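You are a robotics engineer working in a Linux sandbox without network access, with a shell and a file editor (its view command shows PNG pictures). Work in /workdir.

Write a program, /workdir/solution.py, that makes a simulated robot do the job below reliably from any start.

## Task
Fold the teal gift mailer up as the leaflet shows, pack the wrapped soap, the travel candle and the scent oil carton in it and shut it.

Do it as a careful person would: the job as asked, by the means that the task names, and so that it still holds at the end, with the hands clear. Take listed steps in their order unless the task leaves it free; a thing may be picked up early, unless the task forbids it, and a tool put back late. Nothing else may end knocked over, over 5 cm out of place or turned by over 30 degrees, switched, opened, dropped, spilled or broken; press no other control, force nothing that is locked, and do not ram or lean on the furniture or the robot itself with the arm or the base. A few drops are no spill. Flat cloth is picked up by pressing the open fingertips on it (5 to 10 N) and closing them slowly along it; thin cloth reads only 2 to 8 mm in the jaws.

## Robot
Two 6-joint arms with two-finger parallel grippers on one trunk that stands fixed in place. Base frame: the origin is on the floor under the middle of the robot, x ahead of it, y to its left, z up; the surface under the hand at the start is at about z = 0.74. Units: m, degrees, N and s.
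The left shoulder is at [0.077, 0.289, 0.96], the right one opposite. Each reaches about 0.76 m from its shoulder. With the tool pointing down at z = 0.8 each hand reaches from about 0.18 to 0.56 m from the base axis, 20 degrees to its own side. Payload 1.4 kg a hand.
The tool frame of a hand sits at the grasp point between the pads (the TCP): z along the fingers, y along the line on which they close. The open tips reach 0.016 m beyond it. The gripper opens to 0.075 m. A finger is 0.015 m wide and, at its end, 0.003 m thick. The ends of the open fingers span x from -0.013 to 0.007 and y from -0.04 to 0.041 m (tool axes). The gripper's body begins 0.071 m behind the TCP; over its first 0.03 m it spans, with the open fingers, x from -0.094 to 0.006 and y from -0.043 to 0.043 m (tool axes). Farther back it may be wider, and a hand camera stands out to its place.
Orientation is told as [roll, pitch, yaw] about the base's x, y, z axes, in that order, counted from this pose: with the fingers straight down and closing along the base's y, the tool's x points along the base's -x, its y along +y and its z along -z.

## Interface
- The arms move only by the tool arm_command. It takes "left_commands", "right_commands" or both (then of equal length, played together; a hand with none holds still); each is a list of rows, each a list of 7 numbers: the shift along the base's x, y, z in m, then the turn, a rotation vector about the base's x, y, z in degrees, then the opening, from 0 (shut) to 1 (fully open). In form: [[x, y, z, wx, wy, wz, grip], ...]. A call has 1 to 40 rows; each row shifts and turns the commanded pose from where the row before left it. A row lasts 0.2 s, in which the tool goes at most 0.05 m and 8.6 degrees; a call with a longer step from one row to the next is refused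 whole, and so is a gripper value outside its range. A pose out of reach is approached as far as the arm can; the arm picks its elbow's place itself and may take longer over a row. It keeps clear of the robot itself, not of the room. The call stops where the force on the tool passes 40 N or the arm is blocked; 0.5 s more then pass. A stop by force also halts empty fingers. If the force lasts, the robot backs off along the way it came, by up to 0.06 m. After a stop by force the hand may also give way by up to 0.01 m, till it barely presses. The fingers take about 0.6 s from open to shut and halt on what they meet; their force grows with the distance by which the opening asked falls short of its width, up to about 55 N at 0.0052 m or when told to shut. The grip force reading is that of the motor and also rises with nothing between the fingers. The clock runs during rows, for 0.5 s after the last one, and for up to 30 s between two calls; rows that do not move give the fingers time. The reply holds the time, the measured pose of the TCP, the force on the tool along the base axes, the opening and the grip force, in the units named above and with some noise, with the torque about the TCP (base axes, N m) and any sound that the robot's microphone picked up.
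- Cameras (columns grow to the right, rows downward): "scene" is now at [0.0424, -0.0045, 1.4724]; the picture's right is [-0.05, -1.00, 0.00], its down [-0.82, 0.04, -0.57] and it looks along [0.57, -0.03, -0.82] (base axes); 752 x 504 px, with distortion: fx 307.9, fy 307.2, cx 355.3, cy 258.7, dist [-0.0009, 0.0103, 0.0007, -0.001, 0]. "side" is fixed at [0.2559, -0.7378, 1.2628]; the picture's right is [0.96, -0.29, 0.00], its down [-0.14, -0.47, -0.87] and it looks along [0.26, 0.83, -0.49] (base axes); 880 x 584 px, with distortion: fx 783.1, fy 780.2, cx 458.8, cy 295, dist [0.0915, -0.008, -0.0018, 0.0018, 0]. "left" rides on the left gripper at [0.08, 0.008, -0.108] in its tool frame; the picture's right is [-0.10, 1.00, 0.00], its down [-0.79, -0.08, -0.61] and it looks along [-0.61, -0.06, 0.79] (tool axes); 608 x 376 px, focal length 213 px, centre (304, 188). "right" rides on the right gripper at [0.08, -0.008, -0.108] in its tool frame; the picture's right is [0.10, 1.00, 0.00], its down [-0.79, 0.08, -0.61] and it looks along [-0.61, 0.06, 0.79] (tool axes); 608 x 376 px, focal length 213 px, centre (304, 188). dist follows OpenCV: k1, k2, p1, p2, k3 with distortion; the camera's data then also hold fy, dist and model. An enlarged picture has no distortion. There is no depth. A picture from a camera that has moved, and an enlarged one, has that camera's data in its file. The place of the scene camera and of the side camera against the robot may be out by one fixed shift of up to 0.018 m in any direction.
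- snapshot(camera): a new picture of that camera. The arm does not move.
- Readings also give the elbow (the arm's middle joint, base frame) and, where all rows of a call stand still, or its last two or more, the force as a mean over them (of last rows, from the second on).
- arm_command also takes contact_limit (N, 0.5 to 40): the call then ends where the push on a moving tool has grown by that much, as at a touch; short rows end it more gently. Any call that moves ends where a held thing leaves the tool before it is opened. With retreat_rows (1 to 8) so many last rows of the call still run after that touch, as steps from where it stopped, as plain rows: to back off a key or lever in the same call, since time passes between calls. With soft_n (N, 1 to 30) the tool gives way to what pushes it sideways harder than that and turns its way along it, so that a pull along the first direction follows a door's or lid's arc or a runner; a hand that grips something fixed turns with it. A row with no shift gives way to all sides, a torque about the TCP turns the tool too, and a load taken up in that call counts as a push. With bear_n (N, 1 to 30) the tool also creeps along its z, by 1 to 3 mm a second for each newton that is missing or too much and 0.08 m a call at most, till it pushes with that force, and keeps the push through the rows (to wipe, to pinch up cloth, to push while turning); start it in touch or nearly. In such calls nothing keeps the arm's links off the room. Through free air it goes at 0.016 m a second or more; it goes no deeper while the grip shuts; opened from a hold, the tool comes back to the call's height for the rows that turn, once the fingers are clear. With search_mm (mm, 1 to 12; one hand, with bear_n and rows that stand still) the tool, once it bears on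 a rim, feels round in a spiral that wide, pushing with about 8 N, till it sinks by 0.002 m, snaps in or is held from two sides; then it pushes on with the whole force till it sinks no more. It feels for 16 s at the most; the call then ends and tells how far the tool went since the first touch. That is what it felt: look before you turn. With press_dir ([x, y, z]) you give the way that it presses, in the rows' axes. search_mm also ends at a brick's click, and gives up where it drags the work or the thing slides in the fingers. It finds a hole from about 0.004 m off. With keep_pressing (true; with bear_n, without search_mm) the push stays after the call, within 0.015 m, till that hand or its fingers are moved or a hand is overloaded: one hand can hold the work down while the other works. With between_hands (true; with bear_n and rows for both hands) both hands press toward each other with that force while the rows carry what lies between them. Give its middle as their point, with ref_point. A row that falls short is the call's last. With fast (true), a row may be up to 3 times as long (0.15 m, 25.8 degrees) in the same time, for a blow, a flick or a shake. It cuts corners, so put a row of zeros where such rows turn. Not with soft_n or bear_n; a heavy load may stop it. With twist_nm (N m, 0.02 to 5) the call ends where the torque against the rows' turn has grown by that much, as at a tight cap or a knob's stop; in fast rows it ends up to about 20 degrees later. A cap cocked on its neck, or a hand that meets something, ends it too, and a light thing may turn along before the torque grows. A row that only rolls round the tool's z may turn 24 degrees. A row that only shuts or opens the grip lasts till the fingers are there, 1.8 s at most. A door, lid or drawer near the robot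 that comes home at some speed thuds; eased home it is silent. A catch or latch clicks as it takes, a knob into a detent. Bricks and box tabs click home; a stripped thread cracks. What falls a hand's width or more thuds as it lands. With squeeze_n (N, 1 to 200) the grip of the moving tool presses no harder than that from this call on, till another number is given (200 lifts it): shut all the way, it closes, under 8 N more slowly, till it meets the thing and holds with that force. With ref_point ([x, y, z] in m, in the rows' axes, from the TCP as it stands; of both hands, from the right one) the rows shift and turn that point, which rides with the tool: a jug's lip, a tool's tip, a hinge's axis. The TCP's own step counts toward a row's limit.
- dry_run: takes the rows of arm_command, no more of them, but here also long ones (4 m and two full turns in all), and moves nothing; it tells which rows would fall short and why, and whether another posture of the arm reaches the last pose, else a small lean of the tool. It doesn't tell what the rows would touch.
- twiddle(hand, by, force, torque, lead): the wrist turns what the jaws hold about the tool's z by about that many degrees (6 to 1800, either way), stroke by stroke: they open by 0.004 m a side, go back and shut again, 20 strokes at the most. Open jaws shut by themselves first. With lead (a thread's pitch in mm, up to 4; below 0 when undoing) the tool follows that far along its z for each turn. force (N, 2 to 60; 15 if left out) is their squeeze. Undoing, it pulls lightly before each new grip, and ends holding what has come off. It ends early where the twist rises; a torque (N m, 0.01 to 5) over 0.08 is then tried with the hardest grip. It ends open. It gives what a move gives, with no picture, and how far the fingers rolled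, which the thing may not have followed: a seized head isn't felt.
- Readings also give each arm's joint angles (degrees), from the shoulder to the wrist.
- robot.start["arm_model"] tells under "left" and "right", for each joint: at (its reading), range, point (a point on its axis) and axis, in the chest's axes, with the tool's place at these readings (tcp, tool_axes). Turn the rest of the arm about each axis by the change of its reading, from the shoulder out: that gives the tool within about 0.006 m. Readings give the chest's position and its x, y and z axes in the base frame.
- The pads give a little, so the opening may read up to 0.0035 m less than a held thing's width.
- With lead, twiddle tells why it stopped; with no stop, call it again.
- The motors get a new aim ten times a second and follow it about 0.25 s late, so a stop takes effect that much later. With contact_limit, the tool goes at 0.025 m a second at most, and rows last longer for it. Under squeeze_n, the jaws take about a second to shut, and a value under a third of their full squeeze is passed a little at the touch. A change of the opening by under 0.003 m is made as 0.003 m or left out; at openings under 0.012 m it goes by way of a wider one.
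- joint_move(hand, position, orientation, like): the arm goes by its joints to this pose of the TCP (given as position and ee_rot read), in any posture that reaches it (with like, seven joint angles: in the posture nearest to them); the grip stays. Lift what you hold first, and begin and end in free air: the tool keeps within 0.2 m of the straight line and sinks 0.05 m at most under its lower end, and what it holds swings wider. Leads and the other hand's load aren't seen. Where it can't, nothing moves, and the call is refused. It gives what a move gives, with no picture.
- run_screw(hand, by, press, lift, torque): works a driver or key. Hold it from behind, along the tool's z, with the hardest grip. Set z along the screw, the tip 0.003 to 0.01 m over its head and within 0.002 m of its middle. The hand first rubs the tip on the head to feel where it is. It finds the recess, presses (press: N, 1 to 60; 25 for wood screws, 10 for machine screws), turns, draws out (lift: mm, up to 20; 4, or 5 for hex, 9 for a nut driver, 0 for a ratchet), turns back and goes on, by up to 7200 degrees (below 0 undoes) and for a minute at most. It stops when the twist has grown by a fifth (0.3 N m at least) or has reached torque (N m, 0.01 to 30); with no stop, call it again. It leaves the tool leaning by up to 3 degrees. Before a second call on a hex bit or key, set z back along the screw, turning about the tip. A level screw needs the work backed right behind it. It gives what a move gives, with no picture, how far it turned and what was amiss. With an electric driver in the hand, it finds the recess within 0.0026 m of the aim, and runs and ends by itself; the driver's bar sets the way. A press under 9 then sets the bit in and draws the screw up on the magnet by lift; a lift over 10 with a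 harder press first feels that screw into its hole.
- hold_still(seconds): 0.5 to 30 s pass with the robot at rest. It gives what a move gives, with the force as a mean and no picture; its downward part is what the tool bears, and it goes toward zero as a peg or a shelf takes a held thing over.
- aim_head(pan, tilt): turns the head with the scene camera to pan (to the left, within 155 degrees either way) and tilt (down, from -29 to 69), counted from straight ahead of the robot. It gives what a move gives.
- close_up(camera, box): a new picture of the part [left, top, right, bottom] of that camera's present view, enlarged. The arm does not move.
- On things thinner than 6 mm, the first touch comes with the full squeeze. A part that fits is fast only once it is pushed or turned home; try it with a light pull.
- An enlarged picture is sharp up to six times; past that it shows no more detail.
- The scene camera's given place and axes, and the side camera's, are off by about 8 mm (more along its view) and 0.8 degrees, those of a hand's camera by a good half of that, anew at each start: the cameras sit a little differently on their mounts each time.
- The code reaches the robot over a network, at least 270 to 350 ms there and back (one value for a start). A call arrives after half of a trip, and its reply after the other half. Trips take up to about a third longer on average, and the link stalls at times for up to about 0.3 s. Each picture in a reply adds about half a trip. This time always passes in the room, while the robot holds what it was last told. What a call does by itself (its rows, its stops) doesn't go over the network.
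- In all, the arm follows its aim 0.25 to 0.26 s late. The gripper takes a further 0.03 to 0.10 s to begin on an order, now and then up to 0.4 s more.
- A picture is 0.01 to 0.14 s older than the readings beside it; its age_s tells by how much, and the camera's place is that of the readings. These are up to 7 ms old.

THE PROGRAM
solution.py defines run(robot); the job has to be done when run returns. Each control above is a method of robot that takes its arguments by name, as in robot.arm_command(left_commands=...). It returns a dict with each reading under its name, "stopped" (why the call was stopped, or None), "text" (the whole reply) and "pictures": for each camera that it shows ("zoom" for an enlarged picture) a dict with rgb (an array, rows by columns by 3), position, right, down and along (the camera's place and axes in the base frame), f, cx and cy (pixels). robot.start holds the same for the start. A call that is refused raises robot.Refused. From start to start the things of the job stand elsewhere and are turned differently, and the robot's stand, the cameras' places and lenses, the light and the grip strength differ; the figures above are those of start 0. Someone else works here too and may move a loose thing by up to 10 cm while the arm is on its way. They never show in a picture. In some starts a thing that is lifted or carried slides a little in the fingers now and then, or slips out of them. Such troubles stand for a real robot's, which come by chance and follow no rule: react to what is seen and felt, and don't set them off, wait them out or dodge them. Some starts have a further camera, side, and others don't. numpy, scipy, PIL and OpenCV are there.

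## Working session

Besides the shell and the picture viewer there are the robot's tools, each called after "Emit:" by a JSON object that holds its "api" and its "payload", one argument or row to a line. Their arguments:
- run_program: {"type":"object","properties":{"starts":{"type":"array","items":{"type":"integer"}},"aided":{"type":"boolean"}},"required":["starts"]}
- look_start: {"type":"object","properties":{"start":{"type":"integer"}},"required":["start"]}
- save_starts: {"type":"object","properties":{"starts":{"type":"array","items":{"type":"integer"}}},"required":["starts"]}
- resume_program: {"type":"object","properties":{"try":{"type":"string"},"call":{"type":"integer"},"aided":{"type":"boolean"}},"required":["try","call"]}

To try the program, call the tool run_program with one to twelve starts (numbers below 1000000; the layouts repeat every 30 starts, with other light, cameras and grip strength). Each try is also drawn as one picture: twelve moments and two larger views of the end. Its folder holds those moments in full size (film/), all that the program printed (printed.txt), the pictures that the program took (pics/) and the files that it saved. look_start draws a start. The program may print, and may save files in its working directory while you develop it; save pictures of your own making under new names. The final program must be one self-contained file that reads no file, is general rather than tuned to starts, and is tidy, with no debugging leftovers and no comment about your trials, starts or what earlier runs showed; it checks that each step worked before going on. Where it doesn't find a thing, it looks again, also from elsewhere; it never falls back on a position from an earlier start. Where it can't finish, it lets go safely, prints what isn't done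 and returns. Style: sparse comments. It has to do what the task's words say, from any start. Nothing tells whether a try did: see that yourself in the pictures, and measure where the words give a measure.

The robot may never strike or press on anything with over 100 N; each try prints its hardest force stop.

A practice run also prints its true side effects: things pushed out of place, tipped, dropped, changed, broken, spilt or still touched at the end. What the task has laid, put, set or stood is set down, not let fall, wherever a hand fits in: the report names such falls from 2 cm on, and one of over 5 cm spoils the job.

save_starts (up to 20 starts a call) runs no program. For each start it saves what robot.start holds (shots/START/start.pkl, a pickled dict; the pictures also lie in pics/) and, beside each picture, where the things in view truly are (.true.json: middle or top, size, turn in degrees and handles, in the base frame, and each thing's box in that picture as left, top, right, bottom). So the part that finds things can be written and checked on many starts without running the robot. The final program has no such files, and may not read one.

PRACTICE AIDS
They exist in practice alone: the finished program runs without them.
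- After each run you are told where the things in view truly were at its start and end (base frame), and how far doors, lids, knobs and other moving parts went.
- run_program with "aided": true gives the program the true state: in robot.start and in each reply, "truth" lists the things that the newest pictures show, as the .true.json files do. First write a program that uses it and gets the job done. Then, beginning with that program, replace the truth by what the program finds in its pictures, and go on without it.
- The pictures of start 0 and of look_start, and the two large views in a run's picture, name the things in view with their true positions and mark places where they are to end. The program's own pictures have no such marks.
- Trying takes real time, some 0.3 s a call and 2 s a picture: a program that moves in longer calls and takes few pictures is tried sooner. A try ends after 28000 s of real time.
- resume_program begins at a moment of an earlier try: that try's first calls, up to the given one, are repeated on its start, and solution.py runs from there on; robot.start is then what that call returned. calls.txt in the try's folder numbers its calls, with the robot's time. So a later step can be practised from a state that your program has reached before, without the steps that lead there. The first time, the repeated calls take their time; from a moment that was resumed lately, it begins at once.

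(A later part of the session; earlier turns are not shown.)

```bash
cd /workdir && cat src/f.py src/g.py
```

```text
# ---------------------------------------------------------------- looking and moving about

# Where a hand looks at the blank from: along its reach, across it, height; lean back, lean aside, roll.
LOOKOUTS = [(-40, 0, 170, 10, 0, 0), (-60, 60, 110, 35, 25, 50), (20, 40, 70, 10, 35, -70),
            (-110, 0, 80, 42, 0, 0), (-20, -50, 90, 25, -30, -60), (-60, -40, 100, 15, -25, 75),
            (0, 0, 130, 20, 10, 30), (-70, 20, 120, 25, -10, -30)]


def posture(back=0.0, aside=0.0, roll=0.0):
    """Tool axes for a hand that leans toward -X and toward +Y, with its jaws turned from Y by roll."""
    along = -unit([-np.tan(np.radians(back)), np.tan(np.radians(aside)), 1])
    across = unit(np.cross(turn(EZ, roll) @ EY, along))
    return np.c_[across, np.cross(along, across), along]


def slant(side, toward, rise):
    """Tool axes for a low hand that comes from its side, swung toward -X and raised over the table."""
    return turn(EZ, side * toward) @ posture(0, side * (90 - rise))


class Station:
    """The robot at its table: both hands, the head's camera and what is known of the mailer."""

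    def __init__(self, robot):
        self.robot, self.hands = robot, Hands(robot)
        self.mailer = self.scene = self.table = self.last_look = None
        self.tabs = {s: 0 for s in SIDES}
        self.head_turn, self.head_shift = np.eye(3), np.zeros(3)

    def home(self, side):
        return Way((250, 460 if side == LEFT else -420, 920), DOWN)

    def park(self, *sides):
        ways = {s: Way(*self.hands.pose(s), self.hands.gaps[s]) for s in sides}
        self.hands.move({s: [way.but(max(0, TABLE + 120 - way.tip[2]) * EZ), self.home(s).but(gap=way.gap)]
                         for s, way in ways.items()}, step=45)

    def withdraw(self, side, back=60):
        """Let go, back the hand out along its fingers and raise it."""
        hands = self.hands
        way = Way(*hands.pose(side), hands.gaps[side])
        if hands.gap(side) > way.gap + 1.5:
            way.gap = hands.gap(side) + 14
        out = way.but(-back * way.rot[:, 2] + (60 - back) * EZ)
        hands.move({side: [way] * 3 + [out, out.but(max(0, TABLE + 100 - out.tip[2]) * EZ)]}, step=25, squeeze_n=200)

    def get_clear(self):
        self.hands.carrying = False
        waiting = sorted(SIDES, key=lambda s: -self.hands.tip(s)[2])
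        for back in (60, 60, 25, 0, 0, -20, 0, 0):
            side = waiting.pop(0)
            try:
                if self.hands.tip(side)[2] < TABLE + 150:
                    self.withdraw(side, back)
                self.park(side)
            except Halted:
                waiting.append(side)
            if not waiting:
                return

    def corrected(self, picture):
        view = View(picture)
        view.rot, view.eye = self.head_turn @ view.rot, view.eye + self.head_shift
        return view

    def close_up(self, box):
        view = self.corrected(self.robot.close_up(camera='scene', box=box)['pictures']['zoom'])
        view.box = box
        return view

    def hand_view(self, side):
        hands = self.hands
        picture = hands.note(self.robot.snapshot(camera=NAME[side]))['pictures'][NAME[side]]
        sighting = Sighting(picture, hands.joints(side), hands.reading(side), hands.gap(side))
        sighting.view.rot, sighting.view.eye = sighting.expected(hands.arms[side])
        return sighting.view

    def enlarge(self, points, border=30):
        """A close-up from the head's camera that takes in these points."""
        pixels, size = self.scene.project(np.array(points)), self.scene.size
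        middle = (pixels.max(0) + pixels.min(0)) / 2
        half = size * np.clip(((np.ptp(pixels, axis=0) / 2 + border * self.scene.f / 800) / size).max(), 0.085, 0.5)
        middle = np.clip(middle, half, size - half)
        return self.close_up([int(v) for v in np.r_[middle - half, middle + half]])

    def picture_of(self, mailer, border=30):
        return self.enlarge(np.vstack(mailer.corners()), border)

    def survey(self):
        """Find the flat blank and set the head's camera right by it."""
        for pan in (6, 30, -20):
            self.hands.note(self.robot.aim_head(pan=pan, tilt=60))
            self.head_turn, self.head_shift = np.eye(3), np.zeros(3)
            self.scene = View(self.robot.snapshot(camera='scene')['pictures']['scene'])
            mailer, score = find_mailer(self.scene, Mailer((400, 100, 0)), range(-180, 180, 4), 450)
            if score < 0.6:
                continue
            view = self.picture_of(mailer)
            rot, eye = view.rot, view.eye
            fit_edges(mailer, view, [20, 12, 8, 6], place=(20, 20, 5))
            share, count = fit_edges(mailer, view, [8, 5, 3, 2, 2], camera=(1, 10))
            if share > 0.7 and count > 200:
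                self.mailer, self.head_turn, self.head_shift = mailer, view.rot @ rot.T, view.eye - eye
                self.table = Table(self.overview(), mailer)
                return
        raise GiveUp('the flat mailer was not found')

    def lookout(self, side, spec, gap):
        arm, (along, across, height, back, aside, roll) = self.hands.arms[side], spec
        out = self.mailer.at(20, 0, 0) - arm.points[0]
        facing = turn(EZ, np.degrees(np.arctan2(out[1], out[0])))
        rot, distance = facing @ posture(back, side * aside, side * roll), np.hypot(*out[:2]) + along
        for _ in range(12):
            tip = vec(*arm.points[0][:2], TABLE) + facing @ vec(distance, side * across, height)
            if arm.margin(Way(tip, rot)) > 5:
                return Way(tip, rot, gap)
            distance += 25 * np.sign(430 - distance)
        return None

    def calibrate_arm(self, side):
        """Learn how the arm truly stands from its own camera's pictures of the blank."""
        hands, arm, sightings = self.hands, self.hands.arms[side], []
        for i, spec in enumerate(LOOKOUTS):
            way = self.lookout(side, spec, 0.0 if i % 2 else FULL_GAP)
            if way is None or len(sightings) >= 6:
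                continue
            hands.move({side: way}, step=45, rest=3)
            picture = hands.note(self.robot.snapshot(camera=NAME[side]))['pictures'][NAME[side]]
            hands.trim(side)
            sighting = Sighting(picture, hands.joints(side), hands.reading(side), hands.gap(side))
            if locate_camera(arm, sighting, self.mailer, rough=len(sightings) < 2):
                sightings.append(sighting)
                fit_arm(arm, sightings)
        self.park(side)
        fingertips = find_fingertips(arm, sightings)
        misfits = fit_arm(arm, sightings, fingertips)
        say('calibrated', side, np.round(misfits, 1), len(fingertips), arm.offsets, arm.shift, arm.lens_shift)  # dev
        return len(fingertips) > 0 and sum(m < 5 for m in misfits) >= 5

    def calibrate(self):
        for _ in range(4):
            try:
                self.park(*SIDES)
                self.survey()
                if all(map(self.calibrate_arm, SIDES)) and fit_edges(
                        self.mailer, self.picture_of(self.mailer), [2], place=(0.1, 0.1, 0.1))[0] > 0.7:
                    return
            except Halted as why:
                say('   HALTED', why)  # dev
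                self.get_clear()
        raise GiveUp('the arms could not be calibrated')

    def overview(self):
        self.scene = self.corrected(self.robot.snapshot(camera='scene')['pictures']['scene'])
        return self.scene

    def look(self, before):
        """With the hands out of the way, see where the mailer is and how it is folded now."""
        m = self.mailer
        fixed = [(name, s) for s in SIDES if self.tabs[s] for name in (*ROLL, 'front ear', 'back ear')]
        fixed += ['base'] + ['front', 'back'] * all(self.tabs.values())
        fixed += [('wing', s) for s in SIDES if m.angles['lid'] > 60]
        for attempt in range(4):
            shut = ['lid', 'tuck'] * (m.angles['lid'] > 60 and attempt == 0)
            creases = [name for name in PANELS if name not in fixed + shut]
            view = self.enlarge(np.vstack(m.corners() + Mailer(m.place, before.angles).corners()), 40)
            dev_keep(self, view, m, before, creases)  # dev
            m = read_creases(m, view, creases)
            share, count = fit_edges(m, view, [2], place=(0.1, 0.1, 0.1))
            dev_seen(self, m, view, share, count)  # dev
            if share > (0.3 if attempt > 1 else 0.45) and count > 50:
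                self.mailer, self.last_look = m, view
                return
            m = find_mailer(self.overview(), before if attempt % 2 else self.mailer, range(-60, 61, 3), 170)[0]
        raise GiveUp('the mailer is not to be seen')

    def confirm(self):
        """Make sure that no card has turned up where there was none at the last look."""
        view = self.close_up(self.last_look.box)
        scale = view.f / np.linalg.norm(self.mailer.at(0, 0, 0) - view.eye)
        leaning = [self.mailer.folded({'back': self.mailer.angles['back'] + a}) for a in (-10, 0, 10)]
        known = np.max([self.last_look.teal] + [silhouette(m, view) for m in leaning], 0).astype('uint8')
        known = cv2.dilate(known, np.ones((int(8 * scale),) * 2))
        fresh = cv2.morphologyEx((view.teal > known).astype('uint8'), cv2.MORPH_OPEN, np.ones((3, 3)))
        if fresh.sum() > 100 * scale ** 2: say('   confirm', fresh.sum() / scale ** 2)  # dev
        if fresh.sum() > 900 * scale ** 2:
            raise Halted('the mailer has moved')

# ---------------------------------------------------------------- handling the card


def jut(rot, direction):
    """How far the end of a finger stands out from its middle in a direction."""
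    x, y, z = direction @ rot
    return max(6.2 * x, -4.5 * x) + 1.3 * (1 - z)


def pressing(point, rot, force=0.0):
    return Way(point + jut(rot, -EZ) * EZ, rot, 0, -force * EZ)


def behind(mailer, name, point, rot, push=0.0, draw=0.0, clear=0.0):
    """A fingertip on the outside of a panel, pushing it in and toward its crease."""
    (axes, shift), outward = mailer.frames()[name], PANELS[name].outward
    normal = axes[:, 2]
    return Way(axes @ vec(*point, 0) + shift - (jut(rot, normal) + clear) * normal, rot, 0,
               push * normal - draw * axes @ outward)


def moment(name, angle, rest):
    """Roughly what it takes, in N mm, to bend a crease from its rest to an angle."""
    kind = name if isinstance(name, str) else name[0]
    limit = {'front': 230, 'back': 230, 'lid': 170, 'tuck': 160, 'front ear': 50, 'back ear': 50}.get(kind, 105)
    return limit * np.clip((angle - rest) / max(12, 0.7 * rest), 0, 1)


def rest_after(peak):
    """The angle to which a crease springs back."""
    return max(0.0, 0.6 * (peak - 16))


def first_fit(options, margin):
    """The first option with a good margin of reach, or else the best one."""
    best = (-np.inf, None)
    for option in options:
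        best = max(best, (margin(option), option), key=lambda pair: pair[0])
        if best[0] > 6:
            break
    if best[0] < 2: say('   posture', best[1] if isinstance(best[1], tuple) else '', best[0])  # dev
    return best[1]


class Handler(Station):
    untouched = False  # nothing has been folded since the last look

    def easiest(self, side, options, ways):
        return first_fit(options, lambda option: min(map(self.hands.arms[side].margin, ways(option))))

    def stance(self, side, postures, point, force=0.0, height=CARD):
        """Tool axes with which a fingertip can bear on a point of the mailer."""
        m = self.mailer
        return m.rot @ posture(*self.easiest(
            side, postures, lambda p: [pressing(m.at(*point, height), m.rot @ posture(*p), force)]))

    def travel(self, side, way, height=90):
        """Go to a waypoint by way of a safe height."""
        tip, rot = self.hands.pose(side)
        level = max(TABLE + height, min(tip[2], way.tip[2]))
        self.hands.move({side: [Way((*tip[:2], max(level, tip[2])), rot, self.hands.gaps[side]),
                                way.but(max(0, level - way.tip[2]) * EZ), way]}, rest=2)
        self.hands.trim(side)
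        if self.untouched:
            self.confirm()

    def press(self, spots, force):
        """Set fingertips on the card and bear down: spots gives a point and tool axes for each hand."""
        for side, (point, rot) in spots.items():
            self.travel(side, pressing(point + 8 * EZ, rot))
        self.hands.move({s: [pressing(p - 2 * EZ, rot)] * 2 + [pressing(p, rot, force)]
                         for s, (p, rot) in spots.items()}, step=8)

    def hold(self, side, point, postures, force, height=CARD):
        self.press({side: (self.mailer.at(*point, height), self.stance(side, postures, point, force, height))}, force)

    def lift_off(self, *sides, height=30):
        ways = {s: Way(*self.hands.pose(s), self.hands.gaps[s]) for s in sides}
        self.hands.move({s: [way, way.but(height * EZ)] for s, way in ways.items()})

    def pry(self, side, name, edge, span, rot, top):
        """Bend a flat flap up with one hand: one finger bears on the card behind the crease, the
        other takes the flap by its cut edge, and the hand rocks over the first."""
        hands, panel = self.hands, PANELS[name]
        out, axis = self.mailer.rot @ panel.outward, self.mailer.rot @ panel.axis
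        pivot = self.mailer.at(*edge, CARD + jut(rot, -EZ)) - span * out

        def rocked(angle, lift, gap, inner=0.0, outer=0.0):
            half = turn(axis, angle) @ out * (gap / 2 + 1)
            return Way(pivot + half + lift * EZ, turn(axis, angle) @ rot, gap,
                       -(inner + outer) * EZ, (inner - outer) * np.cross(half, EZ))

        wide = span + 5
        self.travel(side, rocked(-2.3, 6, wide))
        hands.move({side: [rocked(-2.3, -2, wide)] * 2 + [rocked(-2.3, 0, wide, 22, 5)]}, step=6)
        hands.move({side: rocked(-2.3, 0, span - 1, 22, 5).but(gap=0)}, squeeze_n=12, rest=7)
        tr(self, f'pinched {hands.gap(side):.1f}', side)  # dev
        hands.move({side: [rocked(a, 0, span - 1, 25, -min(3, a / 4)).but(gap=0) for a in np.linspace(0, top, 8)]})
        tr(self, f'rocked {hands.gap(side):.1f}', side)  # dev
        hands.move({side: [rocked(top, 0, span - 1, 12).but(gap=span + 12)] * 2 + [
            rocked(top / 2, 0, span + 12, 4), rocked(top / 2, 50, span + 12)]}, squeeze_n=200)

    def sweep(self, side, path, angles, most=4.0):
        """Follow path(angle, extra push) through the angles, pushing harder where the fingertip falls behind."""
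        extra, self.untouched = 0.0, False
        for start, end in zip(angles, angles[1:]):
            steps = np.linspace(start, end, 4)[1:]
            for _ in range(3):
                self.hands.move({side: [path(a, extra) for a in steps]}, step=12)
                way = path(end, 0.0)
                lag = (way.tip - self.hands.tip(side)) @ unit(path(end, 1.0).force - way.force)
                extra, steps = np.clip(extra + 0.15 * lag, 0, most), [end]
                trace(self, f'  a{end:.0f} extra {extra:.1f}', side, way)  # dev
                if lag < 5:
                    break

    def follow(self, side, ways, most):
        """Take the fingertip through the waypoints, with more force where it is held back. Returns its last lag."""
        hands, extra, self.untouched = self.hands, np.zeros(3), False
        for way in ways:
            for _ in range(3):
                hands.move({side: way.but(force=way.force + extra)}, step=10)
                lag = way.tip - hands.tip(side)
                extra = np.clip(extra + 0.11 * lag, -most, most)
                trace(self, f'  gap {way.gap:.0f} extra {extra @ self.mailer.rot}', side, way)  # dev
                if np.linalg.norm(lag) < 5.5:
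                    break
            if np.linalg.norm(lag) > 16:
                break
        return np.linalg.norm(lag)

    def on_wall(self, side, place, lean, down=0.0):
        """Jaws shut on the top of a side wall."""
        m = Mailer(place)
        return Way(m.at(-12, 90 * side, 39), m.rot @ posture(lean), 0, -down * EZ)

    def grip_wall(self, side, down, *places):
        """Take the box by a side wall, in a way that also suits these other places."""
        place = self.mailer.place
        lean = self.easiest(side, (33, 39, 44), lambda b: [self.on_wall(side, p, b, down) for p in (place, *places)])
        way = self.on_wall(side, place, lean)
        self.travel(side, way.but(38 * EZ, gap=30), height=110)
        self.hands.move({side: way.but(gap=30)}, step=15, rest=1)
        self.hands.move({side: way}, squeeze_n=25, rest=5)
        if not 6 < self.hands.gap(side) < 12:
            raise Halted('the wall is not in the jaws')
        self.hands.move({side: self.on_wall(side, place, lean, down)}, step=8)
        return lean

    def let_go_wall(self, side):
        way = Way(*self.hands.pose(side), 28)
        self.hands.move({side: [way.but(gap=0), way, way, way.but(-45 * way.rot[:, 2]), way.but(
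            -45 * way.rot[:, 2] + 50 * EZ)]}, step=20, squeeze_n=200)

    def slide_box(self, route):
        """Slide the box along a list of places, held by a side wall."""
        side = max(SIDES, key=lambda s: min(self.hands.arms[s].margin(self.on_wall(s, p, 36))
                                            for p in (route[0], route[-1])))
        lean = self.grip_wall(side, 1.0, route[-1])
        self.hands.move({side: [self.on_wall(side, p, lean, 1.0) for p in route]}, step=15, rest=2)
        self.let_go_wall(side)
        self.mailer.place = route[-1].copy()

    def slide_blank(self, route, force=6):
        """Slide the unfolded mailer along a list of places, with a fingertip on each side panel."""
        def ways(side, lean, places):
            rot = posture(lean[0], side * lean[1], side * lean[2])
            return [pressing(Mailer(place).at(-10, 118 * side, CARD), rot, force) for place in places]

        leans = ((10, 15, 0), (15, 30, -45), (25, 38, -45), (0, 15, -60), (-12, 15, -80), (-22, 10, -80))
        paths = {s: ways(s, self.easiest(s, leans, lambda lean: ways(s, lean, route[::2] + route[-1:])), route)
                 for s in SIDES}
        self.press({s: (self.mailer.at(-10, 118 * s, CARD), path[0].rot) for s, path in paths.items()}, force)
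        self.hands.move({s: [b.but(force=b.force + (0.42 * force + 2) * unit(b.tip - a.tip)) for a, b in zip(path, path[1:])]
                         for s, path in paths.items()}, step=15, rest=1)
        self.lift_off(*SIDES)
        self.mailer.place = route[-1].copy()

    def route(self, ideal, room, slack=1.5):
        """A way over the bare table to the best place for the work, or None if the mailer lies well enough.
        Each row of ideal gives a y, and the x and heading that suit the arms there."""
        m, table = self.mailer, self.table
        foot = m.local(m.surface())
        foot = foot[foot[:, 2] < 65]
        shift, (ys, xs, headings) = np.mean([arm.shift for arm in self.hands.arms.values()], 0), np.array(ideal).T

        def clearance(place):
            return table.clearance(foot @ turn(EZ, place[2]).T + place)

        def cost(place):
            x, y = place[:2] - shift[:2]
            overhang = max(0, table.edge + 95 - place[0])
            return (((x - np.interp(y, ys, xs)) / 22) ** 2 + ((place[2] - np.interp(y, ys, headings)) / 4.5) ** 2
                    + ((y - ys[0]) / 60) ** 2 + (overhang / 8) ** 2)

        now = clearance(m.place)
        places = np.mgrid[340:500:8, 20:360:8, -6:26:2].reshape(3, -1).T.astype(float)
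        for goal in sorted(places, key=cost):
            if cost(m.place) + max(0, 0.6 * room - now) / 4 < 1.15 * cost(goal) + slack:
                return None
            for detour in (0, 40, 80, 130) if clearance(goal) >= room else ():
                stops = [m.place, m.place + detour * EY, goal + detour * EY, goal]
                route = [m.place] + [p for a, b in zip(stops, stops[1:]) for p in np.linspace(
                    a, b, int(np.ceil(np.linalg.norm((b - a) * [1, 1, 3]) / 25)) + 1)[1:]]
                if min(map(clearance, route)) >= min(now - 3, 8):
                    return route
        return None
```

```bash
cd /workdir && cat src/h.py
```

```text
# ---------------------------------------------------------------- making the box

# How the hand stands (lean back, lean aside, roll) at each angle of an ear, stroke by stroke.
FRONT_STROKE = [(-30, 15, 35, -60), (30, 22, 40, -60), (90, 15, 40, -60), (150, 3, 40, -60)]
FIRST_BACK_STROKE = [(-20, 12, 45, 0), (50, 20, 45, 0), (90, 20, 45, 8)]
LAST_BACK_STROKE = [(90, 35, 42, -90), (125, 32, 35, -90)]


def locked(side):
    """The creases that a finished side wall fixes."""
    return {(name, side): angle for name, angle in {**ROLL, 'front ear': 90, 'back ear': 90}.items()} | {'front': 88, 'back': 88}


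class Builder(Handler):
    def __init__(self, robot):
        super().__init__(robot)
        self.pried = set()

    def pry_front(self):
        rot = self.stance(LEFT, [(0, a, -90) for a in (0, 12, -12)], (-80, 50), 27)
        self.pry(LEFT, 'front', (-108.7, 50), 60, rot, 32 if self.mailer.angles['front'] < 4 else 40)

    def scoop(self, point, roll=15.0, force=(0, 0, 0)):
        """The open left hand, lying low, with its lower fingertip at a point."""
        rot = self.mailer.rot @ slant(LEFT, 25, 22) @ turn(EZ, roll)
        return Way(point + rot[:, 1] * FULL_GAP / 2 * np.sign(rot[2, 1]), rot, FULL_GAP, force)

    def raise_back(self):
        """Pressing the bent front flap flat tips the rest of the blank up, and a finger gets under the lid."""
        m, hands = self.mailer, self.hands
        spot, rot = m.at(-88, -30, CARD), self.stance(RIGHT, [(20, -35, 90), (30, -40, 90)], (-88, -30), 8)
        self.travel(RIGHT, pressing(spot + (10 + 40 * sin(m.angles['front'])) * EZ, rot))
        self.untouched = False
        hands.move({RIGHT: [pressing(spot, rot), pressing(spot, rot, 8)]}, step=8)
        self.travel(LEFT, self.scoop(m.at(120, 165, 17)), height=150)
        hands.move({LEFT: [self.scoop(m.at(145, 110, 17)), self.scoop(m.at(157, 85, 25))]}, step=15)
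        tr(self, 'under', LEFT, RIGHT, fresh=True)  # dev
        self.lift_off(RIGHT)
        self.hold(RIGHT, (-25, -30), [(30, -35, 90), (35, -40, 90)], 16)

        def at(angle):
            normal = m.way(-sin(angle), 0, cos(angle))
            return self.scoop(m.at(54 + 104 * cos(angle), 85, 104 * sin(angle)), 0.55 * angle + 7, 2 * normal)

        hands.move({LEFT: [at(a) for a in (30, 50, 70, 90)]}, step=15, rest=1)
        tr(self, 'raised', LEFT, RIGHT, fresh=True)  # dev
        hands.move({LEFT: [at(a) for a in (75, 60, 45, 30)] + [at(30).but(m.way(-25, 100, 30), force=0 * EZ)]}, step=20)
        self.lift_off(RIGHT, height=15)
        m.angles['back'] = 40

    def before_front(self, rest):
        """The left fingertip's path on the outside of the front wall."""
        m = self.mailer
        rot = self.stance(LEFT, [(b, 20, -90) for b in (30, 25, 20, 15)], (-112, 42))
        lean = np.degrees(np.arctan2(rot[:, 2] @ m.way(1, 0, 0), -rot[2, 2]))

        def at(angle, extra=0.0, clear=0.0):
            radius = np.interp(angle, (15, 45, 100, 140), (47, 45, 45, 43))
            clear += (54.6 - radius) * np.tan(np.radians(np.clip(100 - lean - angle, 0, 60)))
            push = (moment('front', angle, rest) + 27 * max(0, angle - 134)) / radius
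            draw = push * np.interp(angle, (30, 70), (0.7, 0))
            return behind(m.folded({'front': angle}), 'front', (-54.1 - radius, 42), rot, push + extra, draw, clear)

        start = at(rest, clear=6)
        start.tip[2] = max(start.tip[2], TABLE + jut(rot, -EZ) + 2)
        self.travel(LEFT, start.but(m.way(-6, 0, 0)))
        return at

    def fold_front(self, peak=154):
        self.hold(RIGHT, (20, -35), [(10, -45, 0), (18, -45, 0), (25, -45, 0)], 22)
        rest = self.mailer.angles['front']
        at = self.before_front(rest)
        self.sweep(LEFT, at, [*np.linspace(rest, 130, int((130 - rest) / 20) + 2), (130 + peak) / 2, peak])
        tr(self, 'peak', LEFT, RIGHT, fresh=True)  # dev
        self.hands.move({LEFT: [at(a) for a in (140, 130, 115, 100)] + [at(88, 0, 12)]}, step=15)
        self.lift_off(LEFT, height=50)
        self.lift_off(RIGHT, height=60)
        self.mailer.angles['front'] = rest_after(peak)

    def behind_lid(self, angle, extra=0.0, rest=999.0, slid=0.0):
        """The left fingertip behind the lid, with the back wall at this angle; slid takes it down onto the wall."""
        m, radius = self.mailer, 106 - 63 * slid
        toward, rise = np.interp(angle, (60, 110), (25, 10)), np.interp(angle, (60, 110), (22, 33)) + 27 * slid
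        push = (moment('back', angle, rest) + 27 * max(0, angle - 134)) / radius
        return behind(m.folded({'back': angle}), 'back', (54.1 + radius, 76 - 14 * slid),
                      m.rot @ slant(LEFT, toward, rise), push + extra)

    def reach_behind_lid(self):
        start = self.behind_lid(self.mailer.angles['back'] - 14)
        self.travel(LEFT, start.but(-90 * start.rot[:, 2]))
        self.untouched = False
        self.hands.move({LEFT: start}, step=20)

    def fold_back(self, peak=152):
        m, rest = self.mailer, self.mailer.angles['back']
        self.hold(RIGHT, (-15, -122), [(0, -40, 0), (10, -45, 0)], 22)
        self.reach_behind_lid()
        self.sweep(LEFT, lambda a, extra: self.behind_lid(a, extra, rest), np.linspace(rest, 126, 4), most=1)
        self.hands.move({LEFT: [self.behind_lid(124, 0, 68, k) for k in (0.25, 0.5, 0.75, 1)]}, step=12, rest=1)
        self.sweep(LEFT, lambda a, extra: self.behind_lid(a, extra, 68, 1), [124, 134, (134 + peak) / 2, peak])
        tr(self, 'peak', LEFT, RIGHT, fresh=True)  # dev
        ways = [self.behind_lid(a, 0, 86, 1) for a in (140, 130, 115, 100, 85)]
        self.hands.move({LEFT: ways + [ways[-1].but(m.way(25, 0, 0)), ways[-1].but(m.way(25, 120, 60))]}, step=18)
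        self.lift_off(RIGHT)
        m.angles['back'] = rest_after(peak)

    def stroke_ear(self, name, stroke, peak):
        m, side = self.mailer, name[1]
        rest, (angles, *leans) = m.angles[name], np.array(stroke).T

        def at(angle, rest, clear=0.0):
            back, aside, roll = (np.interp(angle, angles, lean) for lean in leans)
            point = (71 * np.sign(PANELS[name].outline[0, 0]), 126 * side)
            return behind(m.folded({name: angle}), name, point, m.rot @ posture(back, side * aside, side * roll),
                          moment(name, angle, rest) / 36, 0, clear)

        start, after = at(min(rest, 75) - 8, rest, clear=10), max(rest, rest_after(peak))
        self.travel(side, start.but(m.way(0, 45 * side, 45)), height=70)
        self.untouched = False
        self.hands.move({side: [start] + [at(a, rest) for a in np.arange(peak, rest - 8, -12)[::-1]]}, step=15, rest=1)
        tr(self, f'ear {peak:.0f}', side, fresh=True)  # dev
        ways = [at(after + k * (peak - after), after, c) for k, c in ((0.7, 0), (0.4, 2), (0.1, 6), (-0.1, 10))]
        self.hands.move({side: ways + [ways[-1].but(m.way(0, 55 * side, 55))]}, step=20)
        m.angles[name] = after

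    def hold_panel(self, side):
        self.hold(side, (0, 125 * side), [(b, a * side, -90 * side) for b, a in ((15, 25), (20, 40))], 20)

    def fold_ears(self, side, least=82):
        angles, front, back = self.mailer.angles, ('front ear', side), ('back ear', side)
        if angles['outer', -side] < 20:
            self.hold_panel(-side)
        else:
            self.grip_wall(-side, 12)
        if angles[back] < 25:
            self.stroke_ear(back, FIRST_BACK_STROKE, 86)
        if angles[front] < least:
            self.stroke_ear(front, FRONT_STROKE, 164)
        if angles[back] < least:
            self.stroke_ear(back, LAST_BACK_STROKE, 164)
        self.withdraw(-side)

    def square_walls(self):
        """Nudge the front and back wall upright, so that the ears lie under the side walls' tops."""
        m = self.mailer
        self.hold_panel(RIGHT)
        self.reach_behind_lid()
        ways = [self.behind_lid(a, 0, 78) for a in (80, 90, 98, 98, 88, 76, 68)]
        self.hands.move({LEFT: ways + [ways[-1].but(m.way(0, 120, 30))]}, step=15)
        self.hands.move({LEFT: Way(m.at(-110, 200, 130), m.rot @ posture(20, 20, -90))})
        at = self.before_front(m.angles['front'])
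        self.hands.move({LEFT: [at(85), at(96, 1), at(96, 1), at(88), at(78, 0, 10)]}, step=8)
        self.lift_off(LEFT, RIGHT, height=50)
        m.angles.update(front=85, back=85)

    def pry_side(self, side):
        """Lift the free edge of a side panel. Beside a raised lid, the hand has to lean and keep to the front."""
        m = self.mailer
        edges = ({27: (-10, 208.8), 21: (-27, 211.2), 34: (-10, 208.8), 15: (-32, 211.2)} if m.angles['back'] > 25
                 else {lean: (0, 208.8) for lean in (8, -3, 18, 28, -14)})
        ways = {(hand, lean): pressing(m.at(x, 176 * side, 12), m.rot @ posture(lean), 27)
                for lean, (x, _) in edges.items() for hand in (side, -side)}
        hand, lean = first_fit(ways, lambda option: self.hands.arms[option[0]].margin(ways[option]))
        self.pry(hand, ('inner', side), edges[lean] * vec(1, side), 60, ways[hand, lean].rot, 35)
        m.angles['inner', side] = 12
        self.pried.add(side)

    def rolling(self, side, angle, lean):
        """The finger that rolls a side wall over. The angle is that of the inner wall against the table."""
        m = self.mailer
        outer, top, inner = ((name, side) for name in ('outer', 'top', 'inner'))
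        first = m.angles[top] + m.angles[inner]
        wall = np.clip(angle - first - np.interp(angle - first, (0, 30), (0, 15)), m.angles[outer], 90)
        strip = np.clip(angle - wall - m.angles[inner] - 10, m.angles[top], 80)
        shape = m.folded({outer: wall, top: strip, inner: angle - wall - strip})
        reach = np.interp(angle, (min(first, 30), 55), (38, 17))
        rot = m.rot @ posture(np.interp(angle, (55, 110), (15, lean)), side * np.interp(angle, (55, 110, 170), (45, 25, 0)))
        way = behind(shape, inner, (0, (155.1 + reach) * side), rot)
        push = np.interp(angle, (115, 130), (1.4, 4.6))
        gap = np.interp(angle, (115, 150), (0, 1)) * max(0, 110 - side * m.local(way.tip)[1])
        return way.but(side * gap / 2 * rot[:, 1], gap=gap,
                       force=push * m.way(0, -side * sin(min(angle, 180)), cos(min(angle, 180))))

    def astride(self, side, lean, gap, height, down=0.0, clear=0.0):
        """Open jaws on both sides of a side wall, the outer finger close to it."""
        m = self.mailer
        return Way(m.at(0, side * (94.6 + clear - gap / 2), height), m.rot @ posture(lean), gap, -down * EZ)

    def shearing(self, side, lean, tilt, along=-5.0, height=17.0, squeeze=36.0):
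        """Jaws shut on a side wall and tilted toward the box, which drives the inner wall down."""
        m = self.mailer
        rot = m.rot @ turn(EX, side * tilt) @ posture(lean)
        return Way(m.at(along, 85 * side, height) + side * rot[:, 1] * (4.5 * cos(tilt) + 20 * sin(tilt)), rot, 0,
                   -16 * EZ, m.way(side * squeeze * 35 * min(1, tilt / 3), 0, 0))

    def wall_lean(self, side):
        return self.easiest(side, (27, 33, 39), lambda b: [self.shearing(side, b, tilt) for tilt in (0, 17)])

    def hold_base(self, side):
        """Bear on the base, with the hand leaning between the front wall and the lid."""
        m = self.mailer
        spots = [(m.at(75 * sin(back) / cos(back) - 46, 56 * side, CARD), m.rot @ posture(back, aside * side))
                 for back, aside in ((23, 15), (19, 17), (15, 20), (32, 20))]
        self.press({side: self.easiest(side, spots, lambda spot: [pressing(*spot, 18)])}, 18)

    def shear_home(self, side, lean, squeeze):
        """With the jaws astride a rolled wall: reach down, pinch it, drive the tabs into their slots and let go."""
        m, hands, others = self.mailer, self.hands, self.hands.clicks - self.tabs[side]
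        down, self.untouched = 1.0, False
        for _ in range(4):
            hands.move({side: self.astride(side, lean, 32, 21, down)}, step=6, rest=1)
            tr(self, f'down {down:.1f} {hands.gap(side):.1f}', side, fresh=True)  # dev
            high = m.local(hands.tip(side))[2] - 21
            if high < 4:
                break
            down += 0.25 * high
        try:
            hands.move({side: [self.astride(side, lean, gap, 21, 1) for gap in (28, 24, 20, 16)]}, step=6)
            hands.move({side: self.astride(side, lean, 9, 21, 1).but(gap=0)}, squeeze_n=squeeze, rest=5)
            along, _, height = m.local(hands.tip(side))
            tr(self, f'pinched {hands.gap(side):.1f}', side, fresh=True)  # dev
            if not 6 < hands.gap(side) < 14:
                raise Halted('the side wall is not in the jaws')
            m.angles.update(locked(side))
            if hands.tip(-side)[2] < TABLE + 50:
                self.park(-side)
            for tilt in (0, 9, 14, 18, 22):
                hands.move({side: self.shearing(side, lean, tilt, along, height, squeeze)}, step=5, rest=1)
                tr(self, f'tilt {tilt} {hands.gap(side):.1f}', side, fresh=True)  # dev
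                if hands.clicks - others >= 2:
                    break
        finally:
            self.tabs[side] = hands.clicks - others
        if not self.tabs[side]:
            # A wall that has not locked springs against the jaws, and would take the box up with them.
            tilt = 0
            hands.move({side: self.shearing(side, lean, 0, along, height).but(force=-3 * EZ)}, step=5)
            self.hold_base(-side)
        loose = self.shearing(side, lean, tilt, along, height, 0).but(force=-2 * EZ)
        hands.move({side: [loose.but(gap=gap) for gap in (0, 14 + tilt, 18 + tilt)] + [
            self.astride(side, lean, *step) for step in ((36, 30, 0, 6), (44, 60, 0, 12), (60, 125, 0, 15))]},
            step=12, squeeze_n=200)

    def roll_over(self, side, lean):
        """Get a fingertip under the pried edge and roll the side panel up and over."""
        m, hands, first = self.mailer, self.hands, self.mailer.rolled(side)
        start = self.rolling(side, first, lean).but(force=0 * EZ)
        if first < 30:
            start.tip = m.at(0, 197 * side, jut(start.rot, -EZ))
            outside = start.but(m.way(0, 22 * side, 0))
            self.travel(side, outside.but(7 * EZ))
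            hands.move({side: outside.but(-6 * EZ)}, step=6, rest=1)
            say('   table', hands.tip(side)[2] - start.tip[2])  # dev
            start.tip[2] = outside.tip[2] = min(hands.tip(side)[2], start.tip[2] + 5) + 2.5
            hands.move({side: [outside.but(4 * EZ), outside, start]}, step=10)
            tr(self, 'under', side)  # dev
        else:
            self.travel(side, start.but(m.way(0, 25 * side * sin(first), -25 * cos(first))), height=130)
            hands.move({side: start}, step=10)
        self.pried.discard(side)
        hands.move({side: [self.rolling(side, a, lean) for a in np.arange(195, first + 4, -7.8)[::-1]]}, step=15)
        tr(self, 'rolled', side, fresh=True)  # dev
        if m.local(hands.tip(side))[2] < 43:
            raise Halted('the side panel has not come along')

    def roll_again(self, side, lean):
        """Raise a curled side panel that has sprung back with the outer finger, and bend it in with the inner one."""
        m, first = self.mailer, self.mailer.angles['outer', side]

        def at(wall, tilt, gap, down=0.0, clear=0.0):
            rot = m.rot @ turn(EX, -side * tilt) @ posture(lean * (1 - tilt / 100))
            way = behind(m.folded({('outer', side): wall}), ('outer', side), (0, 136 * side), rot, 2 * (not clear), 0, clear)
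            return way.but(-side * gap / 2 * rot[:, 1], gap=gap, force=way.force - down * EZ)

        start = at(first, 47, 75, clear=10)
        self.travel(side, start.but(-60 * start.rot[:, 2]), height=150)
        self.hands.move({side: [start] + [at(a, 47, np.interp(a, (60, 90), (75, 62))) for a in np.linspace(first, 90, 5)]
                         + [at(90, 30, 50, 1), at(90, 15, 42, 3), at(90, 5, 38, 4)]}, step=10)

    def roll_side(self, side):
        m, lean = self.mailer, self.wall_lean(side)
        self.hold_base(-side)
        if m.angles['top', side] + m.angles['inner', side] < 65:
            self.roll_over(side, lean)
            self.hands.move({side: self.astride(side, lean, 36, 44, 2, 8)}, step=5)
        else:
            self.roll_again(side, lean)
        tr(self, 'bent', side, fresh=True)  # dev
        self.hands.move({side: self.astride(side, lean, 33, 33, 2, 1)}, step=5)
        self.shear_home(side, lean, 36)

    def seat_side(self, side):
        """Another go at the tabs of a wall that stands but has not clicked home."""
        lean = self.wall_lean(side)
        self.travel(side, self.astride(side, lean, 32, 80, 0, 10), height=110)
        self.hands.move({side: self.astride(side, lean, 32, 30, 0, 10)}, step=12)
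        self.shear_home(side, lean, 55)
```

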